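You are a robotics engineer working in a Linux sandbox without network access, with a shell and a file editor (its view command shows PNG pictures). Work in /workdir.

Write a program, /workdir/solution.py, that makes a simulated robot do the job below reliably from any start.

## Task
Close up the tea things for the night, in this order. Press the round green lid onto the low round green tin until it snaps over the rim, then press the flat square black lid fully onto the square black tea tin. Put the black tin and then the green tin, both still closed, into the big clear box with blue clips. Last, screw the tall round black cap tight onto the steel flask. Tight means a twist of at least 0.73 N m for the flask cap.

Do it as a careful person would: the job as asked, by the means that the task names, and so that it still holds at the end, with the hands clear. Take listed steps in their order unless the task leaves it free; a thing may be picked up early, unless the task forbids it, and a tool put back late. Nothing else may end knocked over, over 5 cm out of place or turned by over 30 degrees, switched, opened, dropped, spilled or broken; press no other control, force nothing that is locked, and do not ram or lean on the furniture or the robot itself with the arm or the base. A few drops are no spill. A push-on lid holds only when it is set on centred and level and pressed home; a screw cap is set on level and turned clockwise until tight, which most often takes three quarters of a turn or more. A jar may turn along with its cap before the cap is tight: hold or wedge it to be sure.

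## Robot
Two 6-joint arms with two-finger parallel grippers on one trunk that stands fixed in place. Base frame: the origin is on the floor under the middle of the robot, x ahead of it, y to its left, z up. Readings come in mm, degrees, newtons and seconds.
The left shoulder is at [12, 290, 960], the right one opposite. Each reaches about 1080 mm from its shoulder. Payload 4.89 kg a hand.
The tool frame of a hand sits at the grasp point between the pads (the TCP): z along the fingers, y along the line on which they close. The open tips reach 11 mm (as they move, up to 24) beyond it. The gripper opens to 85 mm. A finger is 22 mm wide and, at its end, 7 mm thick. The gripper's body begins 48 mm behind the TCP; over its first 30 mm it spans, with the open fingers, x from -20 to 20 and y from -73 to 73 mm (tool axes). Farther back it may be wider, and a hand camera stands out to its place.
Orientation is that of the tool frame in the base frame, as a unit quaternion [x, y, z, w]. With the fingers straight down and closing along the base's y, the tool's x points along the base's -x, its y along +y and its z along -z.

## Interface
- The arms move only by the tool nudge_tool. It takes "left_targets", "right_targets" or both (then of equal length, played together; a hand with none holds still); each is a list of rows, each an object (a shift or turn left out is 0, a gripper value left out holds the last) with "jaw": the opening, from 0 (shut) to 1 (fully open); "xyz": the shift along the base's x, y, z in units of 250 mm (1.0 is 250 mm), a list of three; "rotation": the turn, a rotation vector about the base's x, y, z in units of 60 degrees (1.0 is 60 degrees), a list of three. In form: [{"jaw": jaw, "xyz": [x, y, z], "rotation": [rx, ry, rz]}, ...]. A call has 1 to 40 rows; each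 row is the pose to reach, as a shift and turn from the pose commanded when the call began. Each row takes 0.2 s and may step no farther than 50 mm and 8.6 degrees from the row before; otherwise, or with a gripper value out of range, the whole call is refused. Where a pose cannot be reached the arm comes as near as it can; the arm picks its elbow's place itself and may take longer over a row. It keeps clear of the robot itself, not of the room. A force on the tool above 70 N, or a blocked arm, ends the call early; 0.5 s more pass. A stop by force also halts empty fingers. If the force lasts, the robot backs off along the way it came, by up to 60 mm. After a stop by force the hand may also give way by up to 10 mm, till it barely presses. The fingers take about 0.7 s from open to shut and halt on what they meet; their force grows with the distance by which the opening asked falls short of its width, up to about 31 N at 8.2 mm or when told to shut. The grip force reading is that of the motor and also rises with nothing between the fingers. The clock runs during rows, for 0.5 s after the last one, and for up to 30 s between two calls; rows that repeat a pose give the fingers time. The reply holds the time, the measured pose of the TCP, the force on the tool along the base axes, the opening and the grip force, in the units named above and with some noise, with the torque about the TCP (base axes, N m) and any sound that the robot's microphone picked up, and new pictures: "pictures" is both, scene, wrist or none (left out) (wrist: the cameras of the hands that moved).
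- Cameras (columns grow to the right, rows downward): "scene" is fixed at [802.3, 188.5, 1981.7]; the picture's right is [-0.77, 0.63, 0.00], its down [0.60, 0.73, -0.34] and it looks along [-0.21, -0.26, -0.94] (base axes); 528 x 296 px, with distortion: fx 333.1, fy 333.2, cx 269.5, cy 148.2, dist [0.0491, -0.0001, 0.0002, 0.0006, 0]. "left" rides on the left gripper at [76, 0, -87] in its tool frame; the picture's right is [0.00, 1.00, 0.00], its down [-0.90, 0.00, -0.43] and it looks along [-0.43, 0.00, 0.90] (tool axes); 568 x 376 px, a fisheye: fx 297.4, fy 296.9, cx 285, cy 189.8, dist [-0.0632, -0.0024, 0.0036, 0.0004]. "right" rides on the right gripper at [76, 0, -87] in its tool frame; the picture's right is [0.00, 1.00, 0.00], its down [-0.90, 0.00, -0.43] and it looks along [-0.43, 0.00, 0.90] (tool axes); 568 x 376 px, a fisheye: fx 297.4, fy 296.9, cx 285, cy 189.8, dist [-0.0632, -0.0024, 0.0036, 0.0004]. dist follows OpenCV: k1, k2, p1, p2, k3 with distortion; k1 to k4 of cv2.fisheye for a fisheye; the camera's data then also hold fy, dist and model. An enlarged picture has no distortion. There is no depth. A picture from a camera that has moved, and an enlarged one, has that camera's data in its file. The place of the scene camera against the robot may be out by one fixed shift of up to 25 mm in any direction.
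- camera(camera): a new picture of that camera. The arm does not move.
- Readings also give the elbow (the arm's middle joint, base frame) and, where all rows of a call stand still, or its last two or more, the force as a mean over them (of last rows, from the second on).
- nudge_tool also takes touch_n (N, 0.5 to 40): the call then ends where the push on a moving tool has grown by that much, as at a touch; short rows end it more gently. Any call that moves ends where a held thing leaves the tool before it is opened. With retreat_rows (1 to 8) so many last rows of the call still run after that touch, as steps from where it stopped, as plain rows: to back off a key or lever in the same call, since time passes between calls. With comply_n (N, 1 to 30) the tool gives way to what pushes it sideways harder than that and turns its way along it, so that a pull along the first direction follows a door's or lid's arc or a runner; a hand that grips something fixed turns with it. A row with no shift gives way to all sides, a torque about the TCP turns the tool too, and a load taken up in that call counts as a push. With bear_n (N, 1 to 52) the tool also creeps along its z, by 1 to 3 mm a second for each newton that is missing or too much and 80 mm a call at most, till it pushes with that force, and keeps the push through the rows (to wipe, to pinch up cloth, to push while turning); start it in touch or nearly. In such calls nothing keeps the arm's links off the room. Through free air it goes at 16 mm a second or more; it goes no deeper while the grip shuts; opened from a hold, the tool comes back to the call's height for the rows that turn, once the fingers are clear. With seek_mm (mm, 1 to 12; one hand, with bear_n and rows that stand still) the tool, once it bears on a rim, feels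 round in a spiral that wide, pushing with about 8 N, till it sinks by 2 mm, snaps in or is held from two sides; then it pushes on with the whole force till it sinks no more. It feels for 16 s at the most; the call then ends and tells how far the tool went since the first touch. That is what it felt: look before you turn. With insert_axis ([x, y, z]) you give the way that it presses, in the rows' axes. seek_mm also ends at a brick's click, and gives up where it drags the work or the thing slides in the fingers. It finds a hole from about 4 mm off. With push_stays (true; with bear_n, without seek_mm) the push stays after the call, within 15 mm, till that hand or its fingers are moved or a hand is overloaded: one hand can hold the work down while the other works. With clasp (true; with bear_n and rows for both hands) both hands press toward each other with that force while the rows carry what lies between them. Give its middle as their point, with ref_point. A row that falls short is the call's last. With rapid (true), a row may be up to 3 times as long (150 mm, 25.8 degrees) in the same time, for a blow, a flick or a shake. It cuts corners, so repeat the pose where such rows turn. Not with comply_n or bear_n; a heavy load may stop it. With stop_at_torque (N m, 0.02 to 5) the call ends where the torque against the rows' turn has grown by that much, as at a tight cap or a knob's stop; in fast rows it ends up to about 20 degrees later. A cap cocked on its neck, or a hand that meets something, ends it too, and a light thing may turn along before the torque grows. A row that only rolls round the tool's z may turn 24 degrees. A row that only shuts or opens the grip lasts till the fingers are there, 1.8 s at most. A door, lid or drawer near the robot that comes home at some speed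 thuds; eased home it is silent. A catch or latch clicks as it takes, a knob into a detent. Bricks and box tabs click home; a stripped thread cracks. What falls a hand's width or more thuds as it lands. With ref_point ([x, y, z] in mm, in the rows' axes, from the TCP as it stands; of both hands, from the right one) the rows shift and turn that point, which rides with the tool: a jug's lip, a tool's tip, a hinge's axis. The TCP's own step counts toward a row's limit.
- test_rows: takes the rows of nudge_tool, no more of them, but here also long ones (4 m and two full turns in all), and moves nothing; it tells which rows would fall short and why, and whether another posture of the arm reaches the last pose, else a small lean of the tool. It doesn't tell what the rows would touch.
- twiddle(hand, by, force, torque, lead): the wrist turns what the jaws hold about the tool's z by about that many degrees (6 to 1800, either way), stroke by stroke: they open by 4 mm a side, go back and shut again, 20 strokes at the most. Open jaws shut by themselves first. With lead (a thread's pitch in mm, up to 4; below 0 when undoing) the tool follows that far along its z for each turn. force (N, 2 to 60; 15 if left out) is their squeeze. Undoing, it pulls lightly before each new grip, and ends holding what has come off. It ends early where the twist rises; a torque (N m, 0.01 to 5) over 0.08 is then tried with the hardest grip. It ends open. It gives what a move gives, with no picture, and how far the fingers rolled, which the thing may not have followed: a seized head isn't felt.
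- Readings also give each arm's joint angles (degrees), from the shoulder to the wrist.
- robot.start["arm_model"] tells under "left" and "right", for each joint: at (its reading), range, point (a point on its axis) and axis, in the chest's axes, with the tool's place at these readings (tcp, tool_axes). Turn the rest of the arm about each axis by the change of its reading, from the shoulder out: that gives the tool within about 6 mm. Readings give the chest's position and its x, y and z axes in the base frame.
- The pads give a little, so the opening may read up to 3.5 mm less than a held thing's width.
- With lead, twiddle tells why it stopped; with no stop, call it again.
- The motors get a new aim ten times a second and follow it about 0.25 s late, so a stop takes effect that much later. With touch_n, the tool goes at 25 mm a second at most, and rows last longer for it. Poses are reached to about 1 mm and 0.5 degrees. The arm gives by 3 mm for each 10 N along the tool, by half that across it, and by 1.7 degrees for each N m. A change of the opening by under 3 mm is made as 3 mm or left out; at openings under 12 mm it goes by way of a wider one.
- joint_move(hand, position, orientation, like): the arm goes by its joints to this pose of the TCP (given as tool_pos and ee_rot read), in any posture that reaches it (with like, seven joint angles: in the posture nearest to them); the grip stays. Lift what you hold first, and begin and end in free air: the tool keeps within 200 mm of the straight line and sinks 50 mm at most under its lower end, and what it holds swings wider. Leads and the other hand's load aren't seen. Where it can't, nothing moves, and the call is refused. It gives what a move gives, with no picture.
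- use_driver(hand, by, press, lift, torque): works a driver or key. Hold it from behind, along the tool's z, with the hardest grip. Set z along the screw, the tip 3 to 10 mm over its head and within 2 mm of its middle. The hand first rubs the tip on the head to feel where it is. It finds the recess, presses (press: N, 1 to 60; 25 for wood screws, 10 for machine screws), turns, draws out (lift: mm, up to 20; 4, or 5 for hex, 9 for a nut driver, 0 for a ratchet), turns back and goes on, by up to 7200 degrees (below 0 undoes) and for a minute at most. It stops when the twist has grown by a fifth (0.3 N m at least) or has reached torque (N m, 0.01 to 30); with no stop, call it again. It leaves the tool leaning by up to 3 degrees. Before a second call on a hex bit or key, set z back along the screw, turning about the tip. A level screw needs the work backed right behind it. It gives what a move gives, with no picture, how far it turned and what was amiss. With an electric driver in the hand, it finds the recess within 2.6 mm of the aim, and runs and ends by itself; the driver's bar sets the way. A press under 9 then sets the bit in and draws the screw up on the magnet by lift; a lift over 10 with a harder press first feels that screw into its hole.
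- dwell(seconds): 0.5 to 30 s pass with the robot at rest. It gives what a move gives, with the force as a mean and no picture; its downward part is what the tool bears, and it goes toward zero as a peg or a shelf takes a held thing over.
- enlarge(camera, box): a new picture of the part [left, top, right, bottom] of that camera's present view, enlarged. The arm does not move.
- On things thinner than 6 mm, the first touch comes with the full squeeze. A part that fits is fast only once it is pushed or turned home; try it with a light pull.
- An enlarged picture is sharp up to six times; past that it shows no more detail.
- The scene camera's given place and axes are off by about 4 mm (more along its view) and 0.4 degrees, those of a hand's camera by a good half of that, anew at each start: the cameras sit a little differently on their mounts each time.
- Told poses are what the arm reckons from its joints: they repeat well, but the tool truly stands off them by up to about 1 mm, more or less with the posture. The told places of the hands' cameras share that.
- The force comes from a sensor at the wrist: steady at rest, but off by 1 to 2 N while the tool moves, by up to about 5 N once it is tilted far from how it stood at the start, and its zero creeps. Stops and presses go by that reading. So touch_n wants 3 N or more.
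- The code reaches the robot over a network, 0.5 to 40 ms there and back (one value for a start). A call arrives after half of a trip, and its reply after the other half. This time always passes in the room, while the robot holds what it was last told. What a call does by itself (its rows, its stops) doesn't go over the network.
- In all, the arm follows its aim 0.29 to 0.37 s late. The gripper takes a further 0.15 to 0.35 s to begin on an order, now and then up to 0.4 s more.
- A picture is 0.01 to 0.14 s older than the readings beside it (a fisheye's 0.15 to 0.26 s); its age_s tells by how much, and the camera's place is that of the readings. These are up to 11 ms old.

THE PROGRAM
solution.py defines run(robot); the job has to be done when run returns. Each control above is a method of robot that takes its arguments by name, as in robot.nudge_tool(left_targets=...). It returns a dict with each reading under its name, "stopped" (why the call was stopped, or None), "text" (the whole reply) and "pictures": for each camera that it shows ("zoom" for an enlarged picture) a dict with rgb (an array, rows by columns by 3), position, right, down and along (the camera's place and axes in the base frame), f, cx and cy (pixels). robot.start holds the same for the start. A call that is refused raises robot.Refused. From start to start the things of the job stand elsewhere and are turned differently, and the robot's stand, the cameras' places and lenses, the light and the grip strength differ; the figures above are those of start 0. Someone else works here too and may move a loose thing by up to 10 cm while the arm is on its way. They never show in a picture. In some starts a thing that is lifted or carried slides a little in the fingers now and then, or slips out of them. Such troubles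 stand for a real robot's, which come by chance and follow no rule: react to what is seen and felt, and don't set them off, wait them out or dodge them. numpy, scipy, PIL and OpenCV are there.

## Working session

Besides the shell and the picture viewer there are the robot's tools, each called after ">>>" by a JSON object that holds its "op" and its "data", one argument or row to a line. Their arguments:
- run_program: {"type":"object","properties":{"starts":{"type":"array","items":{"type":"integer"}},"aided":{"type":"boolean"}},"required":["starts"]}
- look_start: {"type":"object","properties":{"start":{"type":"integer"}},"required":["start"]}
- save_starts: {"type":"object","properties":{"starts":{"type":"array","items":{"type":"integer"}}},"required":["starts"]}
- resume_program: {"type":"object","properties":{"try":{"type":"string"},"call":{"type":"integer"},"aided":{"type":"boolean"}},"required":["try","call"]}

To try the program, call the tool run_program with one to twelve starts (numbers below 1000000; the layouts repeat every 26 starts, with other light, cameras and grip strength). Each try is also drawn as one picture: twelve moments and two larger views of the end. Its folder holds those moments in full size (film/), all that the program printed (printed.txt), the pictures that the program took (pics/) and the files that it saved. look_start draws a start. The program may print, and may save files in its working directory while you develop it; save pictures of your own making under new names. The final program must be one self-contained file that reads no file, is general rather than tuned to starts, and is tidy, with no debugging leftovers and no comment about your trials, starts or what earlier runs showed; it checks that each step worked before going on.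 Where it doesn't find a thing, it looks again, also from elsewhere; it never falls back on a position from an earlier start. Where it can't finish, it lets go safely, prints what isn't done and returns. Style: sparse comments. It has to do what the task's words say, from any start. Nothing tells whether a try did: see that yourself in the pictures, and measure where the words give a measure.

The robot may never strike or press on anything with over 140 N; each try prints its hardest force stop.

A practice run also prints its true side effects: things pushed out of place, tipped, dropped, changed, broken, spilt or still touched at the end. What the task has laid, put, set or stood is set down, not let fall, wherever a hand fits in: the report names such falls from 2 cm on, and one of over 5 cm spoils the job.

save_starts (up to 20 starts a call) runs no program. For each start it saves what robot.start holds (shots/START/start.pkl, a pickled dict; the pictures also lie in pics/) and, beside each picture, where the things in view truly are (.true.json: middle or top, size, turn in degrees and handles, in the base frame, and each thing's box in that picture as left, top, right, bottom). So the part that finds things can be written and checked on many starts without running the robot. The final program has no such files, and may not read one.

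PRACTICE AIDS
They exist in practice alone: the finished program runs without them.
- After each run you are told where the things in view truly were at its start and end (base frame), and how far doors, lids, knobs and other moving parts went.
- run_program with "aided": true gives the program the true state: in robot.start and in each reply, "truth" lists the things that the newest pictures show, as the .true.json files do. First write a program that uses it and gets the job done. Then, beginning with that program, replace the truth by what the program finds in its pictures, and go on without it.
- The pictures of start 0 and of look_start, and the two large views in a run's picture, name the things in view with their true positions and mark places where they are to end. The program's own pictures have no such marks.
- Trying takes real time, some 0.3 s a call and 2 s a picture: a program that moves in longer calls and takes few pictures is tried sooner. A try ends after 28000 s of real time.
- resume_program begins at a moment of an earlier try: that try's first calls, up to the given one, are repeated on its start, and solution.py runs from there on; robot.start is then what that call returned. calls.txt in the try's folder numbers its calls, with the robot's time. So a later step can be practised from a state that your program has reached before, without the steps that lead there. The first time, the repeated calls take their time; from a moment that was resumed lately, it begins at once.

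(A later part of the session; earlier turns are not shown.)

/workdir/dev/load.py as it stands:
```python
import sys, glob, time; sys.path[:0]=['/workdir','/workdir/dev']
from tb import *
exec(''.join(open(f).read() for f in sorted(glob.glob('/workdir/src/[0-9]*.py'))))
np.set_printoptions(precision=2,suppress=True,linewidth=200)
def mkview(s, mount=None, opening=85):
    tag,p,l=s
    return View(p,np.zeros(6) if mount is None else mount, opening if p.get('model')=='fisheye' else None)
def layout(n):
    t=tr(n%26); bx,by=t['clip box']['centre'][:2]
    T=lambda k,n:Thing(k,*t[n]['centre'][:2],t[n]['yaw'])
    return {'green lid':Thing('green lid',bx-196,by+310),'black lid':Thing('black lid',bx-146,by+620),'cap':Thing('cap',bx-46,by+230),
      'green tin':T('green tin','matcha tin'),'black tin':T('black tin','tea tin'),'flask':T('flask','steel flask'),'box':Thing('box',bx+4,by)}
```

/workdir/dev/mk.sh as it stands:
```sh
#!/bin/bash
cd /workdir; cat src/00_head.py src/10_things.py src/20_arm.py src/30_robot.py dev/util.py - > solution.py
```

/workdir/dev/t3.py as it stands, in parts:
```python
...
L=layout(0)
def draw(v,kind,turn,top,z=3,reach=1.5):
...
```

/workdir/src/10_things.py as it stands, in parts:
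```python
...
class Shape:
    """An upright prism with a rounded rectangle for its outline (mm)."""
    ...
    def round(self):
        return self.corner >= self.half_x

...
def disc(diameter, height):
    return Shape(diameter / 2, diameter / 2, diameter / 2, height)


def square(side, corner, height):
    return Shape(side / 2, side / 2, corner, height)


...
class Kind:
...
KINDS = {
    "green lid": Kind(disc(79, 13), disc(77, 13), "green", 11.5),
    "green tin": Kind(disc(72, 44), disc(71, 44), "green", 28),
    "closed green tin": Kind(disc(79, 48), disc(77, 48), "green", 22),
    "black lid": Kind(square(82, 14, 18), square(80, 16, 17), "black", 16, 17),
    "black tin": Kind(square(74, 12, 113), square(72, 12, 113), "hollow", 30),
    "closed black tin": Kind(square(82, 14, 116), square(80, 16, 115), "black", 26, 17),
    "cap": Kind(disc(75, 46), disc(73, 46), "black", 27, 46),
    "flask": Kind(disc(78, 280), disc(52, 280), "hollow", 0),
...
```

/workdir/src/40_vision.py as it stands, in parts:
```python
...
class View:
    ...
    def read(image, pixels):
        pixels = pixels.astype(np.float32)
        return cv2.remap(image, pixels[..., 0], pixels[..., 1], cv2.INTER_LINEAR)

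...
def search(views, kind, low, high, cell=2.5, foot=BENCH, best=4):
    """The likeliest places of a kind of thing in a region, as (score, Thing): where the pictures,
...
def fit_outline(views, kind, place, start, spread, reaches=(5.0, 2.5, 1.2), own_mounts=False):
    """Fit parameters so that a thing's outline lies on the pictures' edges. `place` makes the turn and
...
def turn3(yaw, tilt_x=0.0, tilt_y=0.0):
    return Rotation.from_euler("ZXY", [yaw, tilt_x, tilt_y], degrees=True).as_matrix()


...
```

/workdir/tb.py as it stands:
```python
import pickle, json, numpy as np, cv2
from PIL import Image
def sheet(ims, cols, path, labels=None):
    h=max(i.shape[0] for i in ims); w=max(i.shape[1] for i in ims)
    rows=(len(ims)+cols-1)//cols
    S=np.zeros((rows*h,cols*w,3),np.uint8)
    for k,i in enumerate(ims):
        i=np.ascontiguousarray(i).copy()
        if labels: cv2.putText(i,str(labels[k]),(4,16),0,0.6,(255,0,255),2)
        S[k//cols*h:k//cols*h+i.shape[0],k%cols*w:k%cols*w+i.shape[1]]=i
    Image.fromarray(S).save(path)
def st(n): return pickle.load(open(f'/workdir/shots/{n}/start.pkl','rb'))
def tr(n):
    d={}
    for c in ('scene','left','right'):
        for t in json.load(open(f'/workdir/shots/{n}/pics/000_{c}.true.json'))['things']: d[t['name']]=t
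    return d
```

View /workdir/pics/a.png

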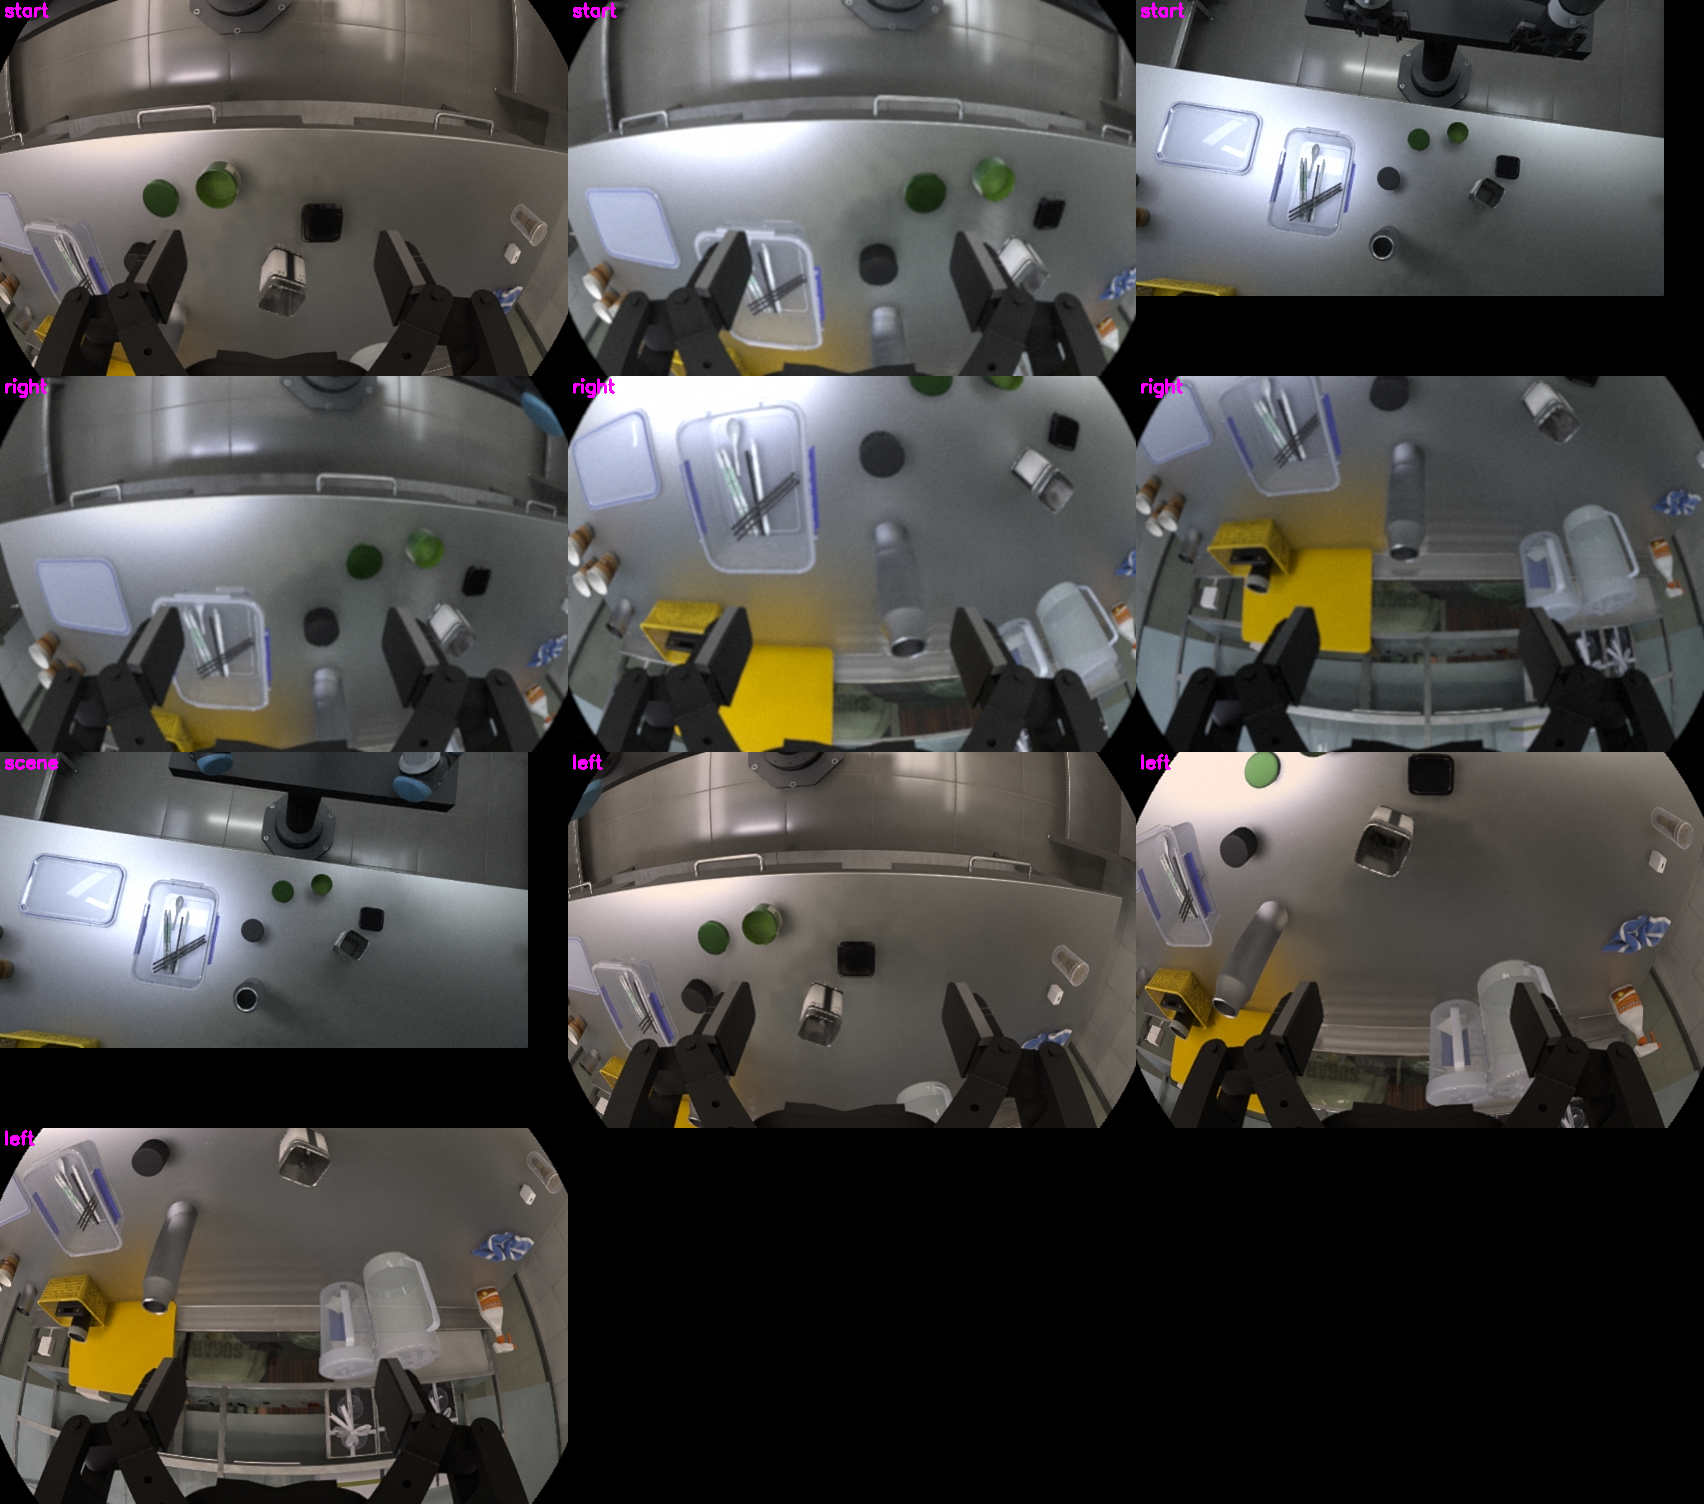

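>>> {"op": "run_program", "data": {
  "starts": [36,37,38,39,40,41,42,43,44,45],
  "aided": true
}}

```text
start 36: the program ran to its end; ended at 19 s after 15 calls; force stops 0; side effects: none; picture: runs/013_start36/film.png
truly, at the start (base frame, mm): matcha tin middle [574.0, 307.0, 872.0], turned 0.0 degrees; tea tin middle [603.0, 217.0, 906.0], turned 6.0 degrees; clip box middle [596.0, -300.0, 900.0], turned -90.0 degrees; steel flask middle [935.0, 11.0, 990.0], turned 47.0 degrees; lid middle [450.0, 320.0, 859.0], turned -90.0 degrees
truly, at the end (base frame, mm): matcha tin middle [574.0, 307.0, 872.0], turned 0.0 degrees; tea tin middle [603.0, 217.0, 906.0], turned 6.0 degrees; clip box middle [596.0, -300.0, 900.0], turned -90.0 degrees; steel flask middle [935.0, 11.0, 990.0], turned 47.0 degrees
truly, parts that move: left box clip turns from 0 (shut) to 198 (open) degrees: 196.7 at the start, 196.7 to 196.7 on the way, 196.7 at the end
right []
right []
right []
scene []
left []
left []
left []

start 37: the program ran to its end; ended at 19 s after 15 calls; force stops 0; side effects: none; picture: runs/013_start37/film.png
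truly, at the start (base frame, mm): matcha tin middle [505.0, 297.0, 872.0], turned -8.0 degrees; tea tin middle [881.0, 481.0, 906.0], turned 44.0 degrees; clip box middle [796.0, -250.0, 900.0], turned -90.0 degrees; steel flask middle [873.0, 194.0, 990.0], turned -42.0 degrees; lid middle [650.0, 370.0, 859.0], turned -90.0 degrees
truly, at the end (base frame, mm): matcha tin middle [505.0, 297.0, 872.0], turned -8.0 degrees; tea tin middle [881.0, 481.0, 906.0], turned 44.0 degrees; clip box middle [796.0, -250.0, 900.0], turned -90.0 degrees; steel flask middle [873.0, 194.0, 990.0], turned -42.0 degrees
truly, parts that move: left box clip turns from 0 (shut) to 198 (open) degrees: 196.7 at the start, 196.7 to 196.7 on the way, 196.7 at the end; right box clip turns from 0 (shut) to 198 (open) degrees: 196.7 at the start, 196.7 to 196.7 on the way, 196.7 at the end
right []
right []
right []
scene []
left []
left []
left []

start 38: the program ran to its end; ended at 19 s after 15 calls; force stops 0; side effects: none; picture: runs/013_start38/film.png
truly, at the start (base frame, mm): matcha tin middle [491.0, 392.0, 872.0], turned 97.0 degrees; tea tin middle [861.0, 323.0, 906.0], turned 145.0 degrees; clip box middle [746.0, -200.0, 900.0], turned -90.0 degrees; steel flask middle [710.0, 145.0, 990.0], turned -98.0 degrees; lid middle [600.0, 420.0, 859.0], turned -90.0 degrees; matcha tin lid middle [550.0, 110.0, 856.0], turned -90.0 degrees
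truly, at the end (base frame, mm): matcha tin middle [491.0, 392.0, 872.0], turned 97.0 degrees; tea tin middle [861.0, 323.0, 906.0], turned 145.0 degrees; clip box middle [746.0, -200.0, 900.0], turned -90.0 degrees; steel flask middle [710.0, 145.0, 990.0], turned -98.0 degrees
truly, parts that move: left box clip turns from 0 (shut) to 198 (open) degrees: 196.7 at the start, 196.7 to 196.7 on the way, 196.7 at the end; right box clip turns from 0 (shut) to 198 (open) degrees: 196.7 at the start, 196.7 to 196.7 on the way, 196.7 at the end
right []
right []
right []
scene []
left []
left []
left []

start 39: the program ran to its end; ended at 19 s after 15 calls; force stops 0; side effects: none; picture: runs/013_start39/film.png
truly, at the start (base frame, mm): matcha tin middle [494.0, 424.0, 872.0], turned -113.0 degrees; tea tin middle [811.0, 297.0, 906.0], turned -73.0 degrees; clip box middle [746.0, -250.0, 900.0], turned -90.0 degrees; steel flask middle [743.0, 185.0, 990.0], turned 64.0 degrees; matcha tin lid middle [550.0, 60.0, 856.0], turned -90.0 degrees
truly, at the end (base frame, mm): matcha tin middle [494.0, 424.0, 872.0], turned -113.0 degrees; tea tin middle [811.0, 297.0, 906.0], turned -73.0 degrees; clip box middle [746.0, -250.0, 900.0], turned -90.0 degrees; steel flask middle [743.0, 185.0, 990.0], turned 64.0 degrees
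truly, parts that move: left box clip turns from 0 (shut) to 198 (open) degrees: 196.7 at the start, 196.7 to 196.7 on the way, 196.7 at the end; right box clip turns from 0 (shut) to 198 (open) degrees: 196.7 at the start, 196.7 to 196.7 on the way, 196.7 at the end
right []
right []
right []
scene []
left []
left []
left []

start 40: the program ran to its end; ended at 19 s after 15 calls; force stops 0; side effects: none; picture: runs/013_start40/film.png
truly, at the start (base frame, mm): matcha tin middle [434.0, 247.0, 872.0], turned 174.0 degrees; tea tin middle [848.0, 342.0, 906.0], turned -10.0 degrees; clip box middle [696.0, -250.0, 900.0], turned -90.0 degrees; steel flask middle [643.0, 230.0, 990.0], turned -151.0 degrees
truly, at the end (base frame, mm): matcha tin middle [434.0, 247.0, 872.0], turned 174.0 degrees; tea tin middle [848.0, 342.0, 906.0], turned -10.0 degrees; clip box middle [696.0, -250.0, 900.0], turned -90.0 degrees; steel flask middle [643.0, 230.0, 990.0], turned -151.0 degrees
truly, parts that move: left box clip turns from 0 (shut) to 198 (open) degrees: 196.7 at the start, 196.7 to 196.7 on the way, 196.7 at the end; right box clip turns from 0 (shut) to 198 (open) degrees: 196.7 at the start, 196.7 to 196.7 on the way, 196.7 at the end
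right []
right []
right []
scene []
left []
left []
left []

start 41: the program ran to its end; ended at 20 s after 15 calls; force stops 0; side effects: none; picture: runs/013_start41/film.png
truly, at the start (base frame, mm): matcha tin middle [511.0, -132.0, 872.0], turned 4.0 degrees; tea tin middle [659.0, 338.0, 906.0], turned -6.0 degrees; clip box middle [646.0, -350.0, 900.0], turned -90.0 degrees; steel flask middle [979.0, 9.0, 990.0], turned 44.0 degrees; lid middle [500.0, 270.0, 859.0], turned -90.0 degrees
truly, at the end (base frame, mm): matcha tin middle [511.0, -132.0, 872.0], turned 4.0 degrees; tea tin middle [659.0, 338.0, 906.0], turned -6.0 degrees; clip box middle [646.0, -350.0, 900.0], turned -90.0 degrees; steel flask middle [979.0, 9.0, 990.0], turned 44.0 degrees
truly, parts that move: left box clip turns from 0 (shut) to 198 (open) degrees: 196.7 at the start, 196.7 to 196.7 on the way, 196.7 at the end
right []
right []
right []
scene []
left []
left []
left []

start 42: the program ran to its end; ended at 19 s after 15 calls; force stops 0; side effects: none; picture: runs/013_start42/film.png
truly, at the start (base frame, mm): matcha tin middle [787.0, 94.0, 872.0], turned 140.0 degrees; tea tin middle [887.0, 256.0, 906.0], turned 37.0 degrees; clip box middle [796.0, -300.0, 900.0], turned -90.0 degrees; steel flask middle [1005.0, 234.0, 990.0], turned 89.0 degrees; lid middle [650.0, 320.0, 859.0], turned -90.0 degrees
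truly, at the end (base frame, mm): matcha tin middle [787.0, 94.0, 872.0], turned 140.0 degrees; tea tin middle [887.0, 256.0, 906.0], turned 37.0 degrees; clip box middle [796.0, -300.0, 900.0], turned -90.0 degrees; steel flask middle [1005.0, 234.0, 990.0], turned 89.0 degrees
truly, parts that move: left box clip turns from 0 (shut) to 198 (open) degrees: 196.7 at the start, 196.7 to 196.7 on the way, 196.7 at the end
right []
right []
right []
scene []
left []
left []
left []

start 43: the program ran to its end; ended at 19 s after 15 calls; force stops 0; side effects: none; picture: runs/013_start43/film.png
truly, at the start (base frame, mm): matcha tin middle [369.0, 146.0, 872.0], turned -10.0 degrees; tea tin middle [788.0, 303.0, 906.0], turned 144.0 degrees; clip box middle [546.0, -350.0, 900.0], turned -90.0 degrees; steel flask middle [817.0, -177.0, 990.0], turned 137.0 degrees; lid middle [400.0, 270.0, 859.0], turned -90.0 degrees; left box clip middle [550.0, -237.0, 922.0], turned to 196.7 degrees (shut 0.0, open 198.0); flask cap middle [500.0, -120.0, 873.0], turned -90.0 degrees; matcha tin lid middle [350.0, -40.0, 856.0], turned -90.0 degrees
truly, at the end (base frame, mm): matcha tin middle [369.0, 146.0, 872.0], turned -10.0 degrees; tea tin middle [788.0, 303.0, 906.0], turned 144.0 degrees; clip box middle [546.0, -350.0, 900.0], turned -90.0 degrees; steel flask middle [817.0, -177.0, 990.0], turned 137.0 degrees; right box clip middle [550.0, -464.0, 922.0], turned to 196.7 degrees (shut 0.0, open 198.0)
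truly, parts that move: left box clip turns from 0 (shut) to 198 (open) degrees: 196.7 at the start, 196.7 to 196.7 on the way, 196.7 at the end; right box clip turns from 0 (shut) to 198 (open) degrees: 196.7 at the start, 196.7 to 196.7 on the way, 196.7 at the end
right []
right []
right []
scene []
left []
left []
left []

start 44: the program ran to its end; ended at 18 s after 15 calls; force stops 0; side effects: none; picture: runs/013_start44/film.png
truly, at the start (base frame, mm): matcha tin middle [660.0, 200.0, 872.0], turned 108.0 degrees; tea tin middle [861.0, 120.0, 906.0], turned -66.0 degrees; clip box middle [846.0, -300.0, 900.0], turned -90.0 degrees; steel flask middle [755.0, 59.0, 990.0], turned -8.0 degrees
truly, at the end (base frame, mm): matcha tin middle [660.0, 200.0, 872.0], turned 108.0 degrees; tea tin middle [861.0, 120.0, 906.0], turned -66.0 degrees; clip box middle [846.0, -300.0, 900.0], turned -90.0 degrees; steel flask middle [755.0, 59.0, 990.0], turned -8.0 degrees
truly, parts that move: left box clip turns from 0 (shut) to 198 (open) degrees: 196.7 at the start, 196.7 to 196.7 on the way, 196.7 at the end
right []
right []
right []
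scene []
left []
left []
left []

start 45: the program ran to its end; ended at 19 s after 15 calls; force stops 0; side effects: none; picture: runs/013_start45/film.png
truly, at the start (base frame, mm): matcha tin middle [527.0, 101.0, 872.0], turned -3.0 degrees; tea tin middle [629.0, 108.0, 906.0], turned -60.0 degrees; clip box middle [646.0, -350.0, 900.0], turned -90.0 degrees; steel flask middle [983.0, -21.0, 990.0], turned -59.0 degrees; lid middle [500.0, 270.0, 859.0], turned -90.0 degrees; left box clip middle [650.0, -237.0, 922.0], turned to 196.7 degrees (shut 0.0, open 198.0); matcha tin lid middle [450.0, -40.0, 856.0], turned -90.0 degrees
truly, at the end (base frame, mm): matcha tin middle [527.0, 101.0, 872.0], turned -3.0 degrees; tea tin middle [629.0, 108.0, 906.0], turned -60.0 degrees; clip box middle [646.0, -350.0, 900.0], turned -90.0 degrees; steel flask middle [983.0, -21.0, 990.0], turned -59.0 degrees
truly, parts that move: left box clip turns from 0 (shut) to 198 (open) degrees: 196.7 at the start, 196.7 to 196.7 on the way, 196.7 at the end
right []
right []
right []
scene []
left []
left []
left []
```

```bash
cd /workdir; ls runs/013_start36; python - <<'E'
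import re
p='src/10_things.py'
s=open(p).read()
s=s.replace('''    "green lid": Kind(disc(79, 13), disc(77, 13), "green", 11.5),
    "green tin": Kind(disc(72, 44), disc(71, 44), "green", 28),
    "closed green tin": Kind(disc(79, 48), disc(77, 48), "green", 22),
    "black lid": Kind(square(82, 14, 18), square(80, 16, 17), "black", 16, 17),
    "black tin": Kind(square(74, 12, 113), square(72, 12, 113), "hollow", 30),
    "closed black tin": Kind(square(82, 14, 116), square(80, 16, 115), "black", 26, 17),
''','''    "green lid": Kind(disc(79, 13), disc(78.2, 13), "green", 11.5),
    "green tin": Kind(disc(72, 44), disc(72, 44), "green", 28),
    "closed green tin": Kind(disc(79, 48), disc(78.2, 48), "green", 22),
    "black lid": Kind(square(82, 14, 18), square(76.7, 14.5, 17), "black", 16, 17),
    "black tin": Kind(square(74, 12, 113), square(71.8, 14.5, 113), "hollow", 30),
    "closed black tin": Kind(square(82, 14, 116), square(76.7, 14.5, 115), "black", 26, 17),
''')
open(p,'w').write(s)
E
cat >> dev/load.py <<'E'
def survey_data(n):
    f=glob.glob(f'/workdir/runs/01[23]_start{n}/saved.pkl')[0]
    return pickle.load(open(f,'rb'))
E
cat > dev/t4.py <<'E'
from load import *
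kinds=sys.argv[1].split(',') if len(sys.argv)>1 and sys.argv[1]!='all' else ['green lid','green tin','black lid','black tin','cap','flask','box']
rng_=eval(sys.argv[2]) if len(sys.argv)>2 else range(26,46)
for n in rng_:
    S=survey_data(n); L=layout(n)
    V=[mkview(s) for i,s in enumerate(S) if i!=2]
    out=[]
    for k in kinds:
        t0=time.time()
        f=search(V,k,(250,-480),(1100,620),cell=3.0 if k!='box' else 4.0)
        d=[np.linalg.norm(t.xy-L[k].xy) for _,t in f]
        right=[i for i,x in enumerate(d) if x<15]
        r=right[0] if right else None
        wrong=[(s,t) for (s,t),x in zip(f,d) if x>=15]
        who=lambda t:min(L,key=lambda q:np.linalg.norm(L[q].xy-t.xy)) if min(np.linalg.norm(L[q].xy-t.xy) for q in L)<60 else '-'
        out.append(f"{k}: "+(f"#{r} {f[r][0]:.2f} e{d[r]:.0f}" if r is not None else 'MISS')+(f" /{wrong[0][0]:.2f} {who(wrong[0][1])}" if wrong else '')+f" {time.time()-t0:.1f}s"*0)
    print(n,' | '.join(out),flush=True)
E
cd dev; time python t4.py
```

```text
calls.txt
film
film.png
pics
printed.txt
saved.pkl
solution.py
26 green lid: #0 0.75 e2 /0.41 green tin | green tin: #0 0.68 e4 /0.24 green lid | black lid: #0 0.69 e3 /0.39 cap | black tin: #0 0.50 e2 /0.17 - | cap: #0 0.70 e2 /0.38 black lid | flask: #0 0.60 e1 /0.28 - | box: #0 0.58 e14 /0.36 box
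27 green lid: #0 0.70 e2 /0.42 green tin | green tin: #0 0.60 e3 /0.29 green lid | black lid: #0 0.61 e5 /0.37 cap | black tin: #0 0.62 e4 /0.22 black tin | cap: #0 0.67 e3 /0.34 black lid | flask: #0 0.56 e7 /0.26 - | box: #0 0.61 e7 /0.38 box
28 green lid: #0 0.63 e6 /0.35 green tin | green tin: #0 0.60 e4 /0.42 green lid | black lid: #0 0.56 e2 /0.32 cap | black tin: #0 0.44 e4 /0.17 - | cap: #0 0.62 e5 /0.37 black lid | flask: #1 0.25 e9 /0.26 - | box: #0 0.62 e9 /0.36 box
29 green lid: #0 0.72 e7 /0.53 green tin | green tin: #0 0.66 e6 /0.34 green lid | black lid: #0 0.62 e3 /0.40 cap | black tin: #0 0.63 e5 /0.21 black tin | cap: #0 0.68 e8 /0.40 black lid | flask: #0 0.29 e7 /0.21 - | box: #0 0.62 e13 /0.34 box
30 green lid: #0 0.57 e1 /0.33 green tin | green tin: #0 0.54 e3 /0.25 green lid | black lid: #0 0.56 e2 /0.36 cap | black tin: #0 0.41 e2 /0.26 black lid | cap: #0 0.50 e2 /0.36 black lid | flask: #0 0.41 e1 /0.37 - | box: #0 0.57 e8 /0.32 box
31 green lid: #0 0.66 e1 /0.44 green tin | green tin: #0 0.63 e3 /0.29 green lid | black lid: #0 0.60 e1 /0.33 cap | black tin: #0 0.50 e1 /0.20 - | cap: #0 0.59 e4 /0.32 black lid | flask: #0 0.51 e6 /0.35 - | box: #0 0.56 e7 /0.35 box
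32 green lid: #0 0.69 e5 /0.56 green tin | green tin: #0 0.57 e3 /0.22 green lid | black lid: #0 0.64 e5 /0.37 cap | black tin: #0 0.43 e3 /0.16 - | cap: #0 0.61 e5 /0.38 black lid | flask: #0 0.54 e4 /0.19 - | box: MISS /0.60 box
33 green lid: #0 0.68 e5 /0.38 green tin | green tin: #0 0.59 e4 /0.22 green lid | black lid: #0 0.62 e9 /0.36 cap | black tin: #0 0.51 e4 /0.19 - | cap: #0 0.54 e10 /0.41 black lid | flask: #0 0.45 e10 /0.17 - | box: #0 0.63 e13 /0.37 box
34 green lid: #0 0.71 e4 /0.42 green tin | green tin: #0 0.67 e2 /0.31 green lid | black lid: #0 0.68 e2 /0.35 cap | black tin: #0 0.60 e2 /0.17 flask | cap: #0 0.66 e1 /0.36 black lid | flask: #0 0.55 e6 /0.21 - | box: #0 0.58 e12 /0.35 box
35 green lid: #0 0.64 e2 /0.35 green tin | green tin: #0 0.57 e1 /0.44 green lid | black lid: #0 0.61 e3 /0.34 cap | black tin: #0 0.44 e4 /0.22 - | cap: #0 0.57 e4 /0.41 black lid | flask: #0 0.40 e6 /0.30 - | box: #0 0.54 e10 /0.32 -
36 green lid: #0 0.67 e3 /0.27 green tin | green tin: #0 0.49 e3 /0.31 green lid | black lid: #0 0.59 e3 /0.38 cap | black tin: #0 0.52 e5 /0.21 black tin | cap: #0 0.59 e4 /0.36 black lid | flask: #0 0.41 e3 /0.25 - | box: #0 0.53 e6 /0.30 box
37 green lid: #0 0.72 e4 /0.48 green tin | green tin: #0 0.71 e0 /0.20 green lid | black lid: #0 0.73 e1 /0.36 cap | black tin: #0 0.40 e2 /0.19 black tin | cap: #0 0.62 e3 /0.31 black lid | flask: #0 0.55 e5 /0.19 - | box: #0 0.54 e8 /0.33 box
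38 green lid: #0 0.69 e4 /0.49 green tin | green tin: #0 0.58 e4 /0.17 green lid | black lid: #0 0.59 e6 /0.40 cap | black tin: #0 0.43 e3 /0.16 black lid | cap: #0 0.58 e4 /0.23 black lid | flask: #0 0.55 e4 /0.18 - | box: #0 0.56 e13 /0.33 box
39 green lid: #0 0.50 e3 /0.44 green tin | green tin: #0 0.54 e6 /0.25 green lid | black lid: #0 0.56 e4 /0.28 cap | black tin: #0 0.31 e3 /0.19 - | cap: #0 0.49 e3 /0.29 black lid | flask: #0 0.45 e2 /0.23 - | box: #0 0.53 e10 /0.32 box
40 green lid: #0 0.75 e3 /0.50 green tin | green tin: #0 0.71 e1 /0.35 green lid | black lid: #0 0.68 e4 /0.41 cap | black tin: #0 0.56 e3 /0.24 - | cap: #0 0.67 e6 /0.37 black lid | flask: #0 0.62 e6 /0.21 - | box: #0 0.61 e8 /0.35 box
41 green lid: #0 0.63 e2 /0.44 green tin | green tin: #0 0.47 e3 /0.21 green lid | black lid: #0 0.61 e5 /0.35 cap | black tin: #0 0.59 e6 /0.20 - | cap: #0 0.59 e2 /0.35 black lid | flask: #1 0.31 e3 /0.38 - | box: #0 0.54 e10 /0.34 box
42 green lid: #0 0.68 e4 /0.43 green tin | green tin: #0 0.64 e3 /0.18 green lid | black lid: #0 0.65 e5 /0.36 cap | black tin: #0 0.39 e7 /0.20 - | cap: #0 0.64 e1 /0.35 black lid | flask: #0 0.48 e10 /0.20 - | box: #0 0.58 e10 /0.37 box
43 green lid: #0 0.71 e2 /0.54 green tin | green tin: #0 0.65 e3 /0.34 green lid | black lid: #0 0.60 e3 /0.40 cap | black tin: #0 0.42 e1 /0.22 green tin | cap: #0 0.58 e3 /0.36 black lid | flask: #0 0.57 e4 /0.23 - | box: #0 0.54 e11 /0.33 box
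44 green lid: #0 0.71 e2 /0.37 green tin | green tin: #0 0.57 e2 /0.18 green lid | black lid: #0 0.62 e4 /0.32 cap | black tin: #0 0.37 e4 /0.17 - | cap: #0 0.54 e2 /0.32 black lid | flask: #0 0.59 e5 /0.21 - | box: #0 0.61 e14 /0.37 box
45 green lid: #0 0.49 e2 /0.34 green tin | green tin: #0 0.42 e2 /0.25 green lid | black lid: #0 0.46 e3 /0.32 cap | black tin: #0 0.51 e1 /0.20 - | cap: #0 0.59 e2 /0.27 black lid | flask: #1 0.32 e7 /0.34 - | box: MISS /0.58 box
real	1m35.003s
user	1m36.761s
sys	0m1.093s
```

```bash
cd /workdir; rm -f pics/a.png; python -c "
from tb import *
S=pickle.load(open('runs/005_start13/saved.pkl','rb'))
print([(s[0],np.round(s[1]['position'])) for s in S])
sheet([s[1]['rgb'] for s in S],3,'pics/a.png',[s[0] for s in S])
"
```

```text
[('box', array([ 684., -249., 1206.])), ('box', array([ 830., -325., 1136.])), ('cap', array([ 624.,  -19., 1046.])), ('cap', array([ 687.,  -94., 1045.])), ('cap', array([ 687.,  -94., 1006.])), ('mouth', array([ 667.,  185., 1267.])), ('mouth', array([ 743.,  261., 1267.])), ('pre', array([569., 267., 993.])), ('lift', array([ 648.,  230., 1007.])), ('set', array([ 636.,   73., 1006.])), ('over', array([ 672., -104., 1280.]))]
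```

View /workdir/pics/a.png

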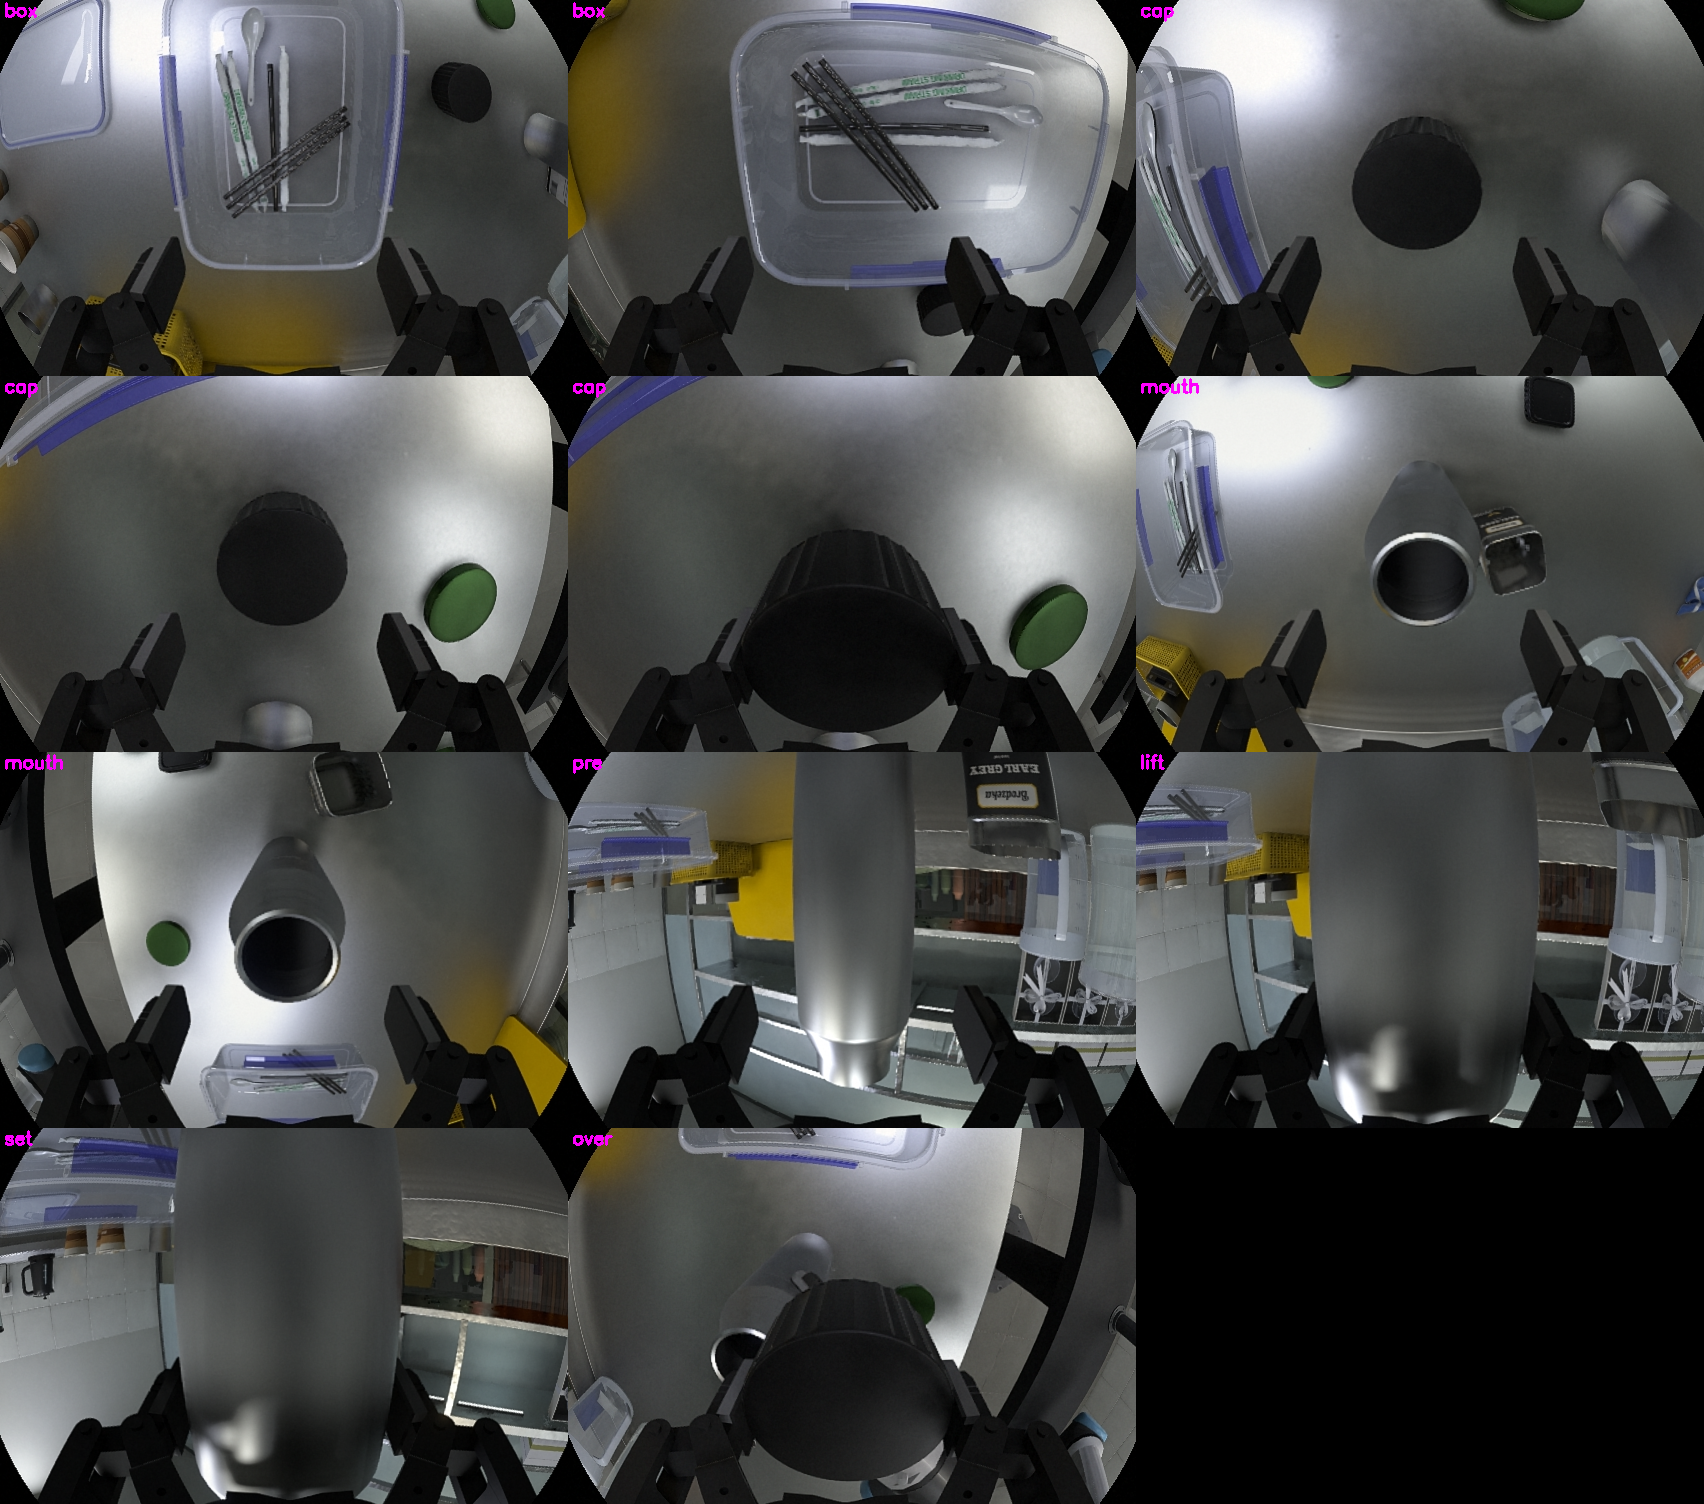

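```bash
cd /workdir; cat > dev/t5.py <<'E'
from load import *
import os; os.chdir('/workdir')
from t3 import draw
import t3
S=pickle.load(open('runs/005_start13/saved.pkl','rb')); L=layout(13)
ims=[]; mount=np.zeros(6)
for tag,kind,ds in (('cap','cap',np.arange(-3,4.1,.5)),('mouth','flask',np.arange(-6,14.1,.5))):
    V=[mkview(s,mount) for s in S if s[0]==tag][:2]; t=L[kind]; K0=KINDS[kind]
    res=[]
    for d in ds:
        r=K0.rim; KINDS[kind]=replace(K0,rim=Shape(r.half_x+d/2,r.half_y+d/2,r.corner+d/2,r.height))
        p,q=fit_outline(V,kind,lambda p:(turn3(p[2]),np.r_[p[:2],850+r.height+p[3]]),[t.x,t.y,t.yaw,0,*mount],[20,20,.01,.1,.3,.3,.3,2.5,2.5,.5],reaches=(3,2,1.2,.8),own_mounts=True)
        res.append((q,d,0,p,KINDS[kind]))
        print(kind,round(q,2),2*r.half_x+d,p-np.r_[t.x,t.y,t.yaw,np.zeros(7)])
    res.sort(key=lambda r:-r[0])
    q,d,dc,p,KINDS[kind]=res[0]
    for v in V: v.mount=p[-6:]
    ims+=[draw(v,kind,turn3(p[2]),np.r_[p[:2],850+r.height+p[3]]) for v in V]
sheet(ims,4,'pics/a.png')
E
rm -f pics/a.png; python dev/t5.py
```

```text
cap 0.5 70.0 [ 0.65 -0.77 -0.    0.   -0.03  0.05  0.01  0.79  0.7  -0.03]
cap 0.53 70.5 [ 0.55 -0.56 -0.    0.   -0.02  0.03  0.    0.46  0.57 -0.04]
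cap 0.59 71.0 [ 0.69 -1.13 -0.    0.   -0.04  0.01 -0.    0.39  0.96 -0.04]
cap 0.63 71.5 [ 0.5  -1.02 -0.    0.   -0.04  0.    0.    0.    1.06 -0.05]
cap 0.64 72.0 [ 0.16 -1.45 -0.    0.   -0.05 -0.02  0.   -0.52  1.45 -0.07]
cap 0.63 72.5 [-0.06 -1.22 -0.    0.   -0.05 -0.04  0.   -0.96  1.33 -0.07]
cap 0.72 73.0 [-0.02 -0.76 -0.    0.01 -0.02 -0.06 -0.   -1.26  1.14 -0.18]
cap 0.95 73.5 [ 0.02 -0.24 -0.    0.01  0.01 -0.08 -0.   -1.59  0.9  -0.33]
cap 0.99 74.0 [ 0.16  0.07 -0.    0.01 -0.   -0.09 -0.01 -1.74  0.6  -0.24]
cap 0.99 74.5 [ 0.18  0.13  0.   -0.   -0.04 -0.09 -0.01 -1.77  0.34  0.1 ]
cap 0.98 75.0 [ 0.27  0.18  0.   -0.01 -0.06 -0.08 -0.   -1.76  0.09  0.33]
cap 0.84 75.5 [ 0.61  0.33  0.   -0.01 -0.03 -0.07  0.   -1.67 -0.22  0.25]
cap 0.6 76.0 [ 1.03  0.52  0.   -0.    0.01 -0.06  0.   -1.58 -0.53  0.12]
cap 0.51 76.5 [ 1.34  0.71  0.   -0.    0.03 -0.06  0.01 -1.55 -0.8   0.07]
cap 0.46 77.0 [ 0.11  0.14  0.   -0.    0.01 -0.03  0.   -0.73 -0.04  0.03]
flask 0.65 46.0 [-0.58  1.67 -0.    0.   -0.04 -0.   -0.01  0.36  0.49 -0.03]
flask 0.67 46.5 [-0.45  1.31 -0.    0.   -0.04  0.01 -0.01  0.47  0.31 -0.05]
flask 0.78 47.0 [-0.25  0.86 -0.    0.01 -0.06  0.02 -0.    0.6  -0.08 -0.19]
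flask 0.95 47.5 [-0.13  0.43 -0.    0.01 -0.05  0.03 -0.    0.73 -0.41 -0.24]
flask 0.95 48.0 [-0.12  0.28  0.   -0.    0.03  0.03 -0.01  0.82 -0.29  0.07]
flask 0.94 48.5 [-0.05  0.09  0.   -0.01  0.11  0.04  0.    0.91 -0.19  0.31]
flask 0.69 49.0 [-0.68 -0.53 -0.   -0.    0.    0.07  0.    1.47 -0.55  0.03]
flask 0.65 49.5 [-0.77 -0.81  0.   -0.    0.03  0.08  0.    1.63 -0.46  0.07]
flask 0.59 50.0 [-0.26 -1.19  0.   -0.    0.03  0.06  0.    1.24 -0.53  0.04]
flask 0.64 50.5 [ 0.16 -1.14 -0.    0.   -0.02  0.02 -0.01  0.9  -0.26 -0.04]
flask 0.72 51.0 [-0.54 -0.04 -0.   -0.   -0.04 -0.   -0.    0.01  0.62  0.04]
flask 0.65 51.5 [-0.33 -0.89  0.    0.   -0.01  0.01 -0.    0.15  0.1  -0.01]
flask 0.77 52.0 [-0.89  0.24 -0.    0.   -0.06  0.03  0.    0.44  1.02 -0.05]
flask 0.8 52.5 [-1.27  0.39 -0.    0.   -0.06  0.03 -0.    0.69  1.38 -0.07]
flask 0.79 53.0 [-1.28  0.1   0.   -0.   -0.01  0.05  0.    0.97  1.64  0.13]
flask 0.94 53.5 [ 0.04  0.36  0.   -0.01  0.03  0.02 -0.01  0.81  0.75  0.21]
flask 0.75 54.0 [ 1.   -1.8   0.   -0.    0.06 -0.01 -0.   -0.07 -0.92  0.12]
flask 0.62 54.5 [ 0.9  -1.62  0.   -0.    0.07 -0.02  0.   -0.5  -0.87  0.07]
flask 0.61 55.0 [ 1.4  -1.08  0.   -0.    0.06 -0.03  0.01 -1.21 -1.15  0.02]
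flask 0.86 55.5 [-0.72  0.63 -0.    0.   -0.02  0.04  0.    0.78 -0.6  -0.06]
flask 0.91 56.0 [-0.35  0.31 -0.    0.    0.01  0.03 -0.    0.76 -0.78 -0.07]
flask 0.91 56.5 [-0.15  0.2   0.   -0.    0.05  0.05  0.01  0.8  -0.63  0.01]
flask 0.92 57.0 [ 0.09  0.2   0.   -0.01  0.08  0.04  0.    0.79 -0.54  0.15]
flask 0.76 57.5 [ 0.6   0.37  0.   -0.    0.06  0.01 -0.01  0.61 -0.77  0.12]
flask 0.69 58.0 [ 1.01  0.58  0.   -0.    0.05 -0.   -0.01  0.34 -0.93  0.1 ]
flask 0.58 58.5 [ 1.39  0.58  0.   -0.    0.07 -0.02 -0.01  0.04 -1.15  0.08]
flask 0.5 59.0 [ 1.69  0.49  0.   -0.    0.08 -0.02 -0.01 -0.22 -1.41  0.07]
flask 0.47 59.5 [ 1.98  0.44  0.   -0.    0.09 -0.02 -0.   -0.45 -1.66  0.06]
flask 0.42 60.0 [ 1.39 -0.83  0.   -0.    0.13  0.    0.    0.01 -2.81  0.05]
flask 0.34 60.5 [ 0.48  1.36  0.   -0.    0.06 -0.08  0.   -1.89 -1.04  0.03]
flask 0.29 61.0 [-1.09  0.82 -0.   -0.    0.01 -0.06  0.   -1.59 -0.15  0.02]
flask 0.3 61.5 [ 0.03 -0.88  0.   -0.    0.03 -0.06  0.   -1.54 -0.71  0.01]
flask 0.28 62.0 [-0.8  -0.1  -0.   -0.    0.02 -0.1   0.   -2.35 -0.44  0.02]
flask 0.27 62.5 [-1.8  -0.79 -0.   -0.    0.04 -0.07  0.   -1.69 -0.89  0.01]
flask 0.25 63.0 [-1.73 -0.57 -0.   -0.    0.02 -0.08  0.   -2.03 -0.4   0.02]
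flask 0.25 63.5 [-1.56 -0.44 -0.   -0.    0.01 -0.1   0.   -2.43 -0.34  0.01]
flask 0.23 64.0 [-1.94 -0.74 -0.   -0.    0.01 -0.09  0.   -2.3  -0.21  0.02]
flask 0.24 64.5 [-3.12 -1.09  0.   -0.    0.06 -0.   -0.   -0.1  -1.34  0.  ]
flask 0.19 65.0 [-3.9  -1.93 -0.   -0.    0.04  0.02 -0.    0.62 -0.99  0.  ]
flask 0.24 65.5 [-4.38 -1.77 -0.   -0.    0.03  0.01 -0.    0.19 -0.76 -0.  ]
flask 0.25 66.0 [-4.15 -2.    0.   -0.    0.04  0.01 -0.    0.25 -1.01  0.01]
```

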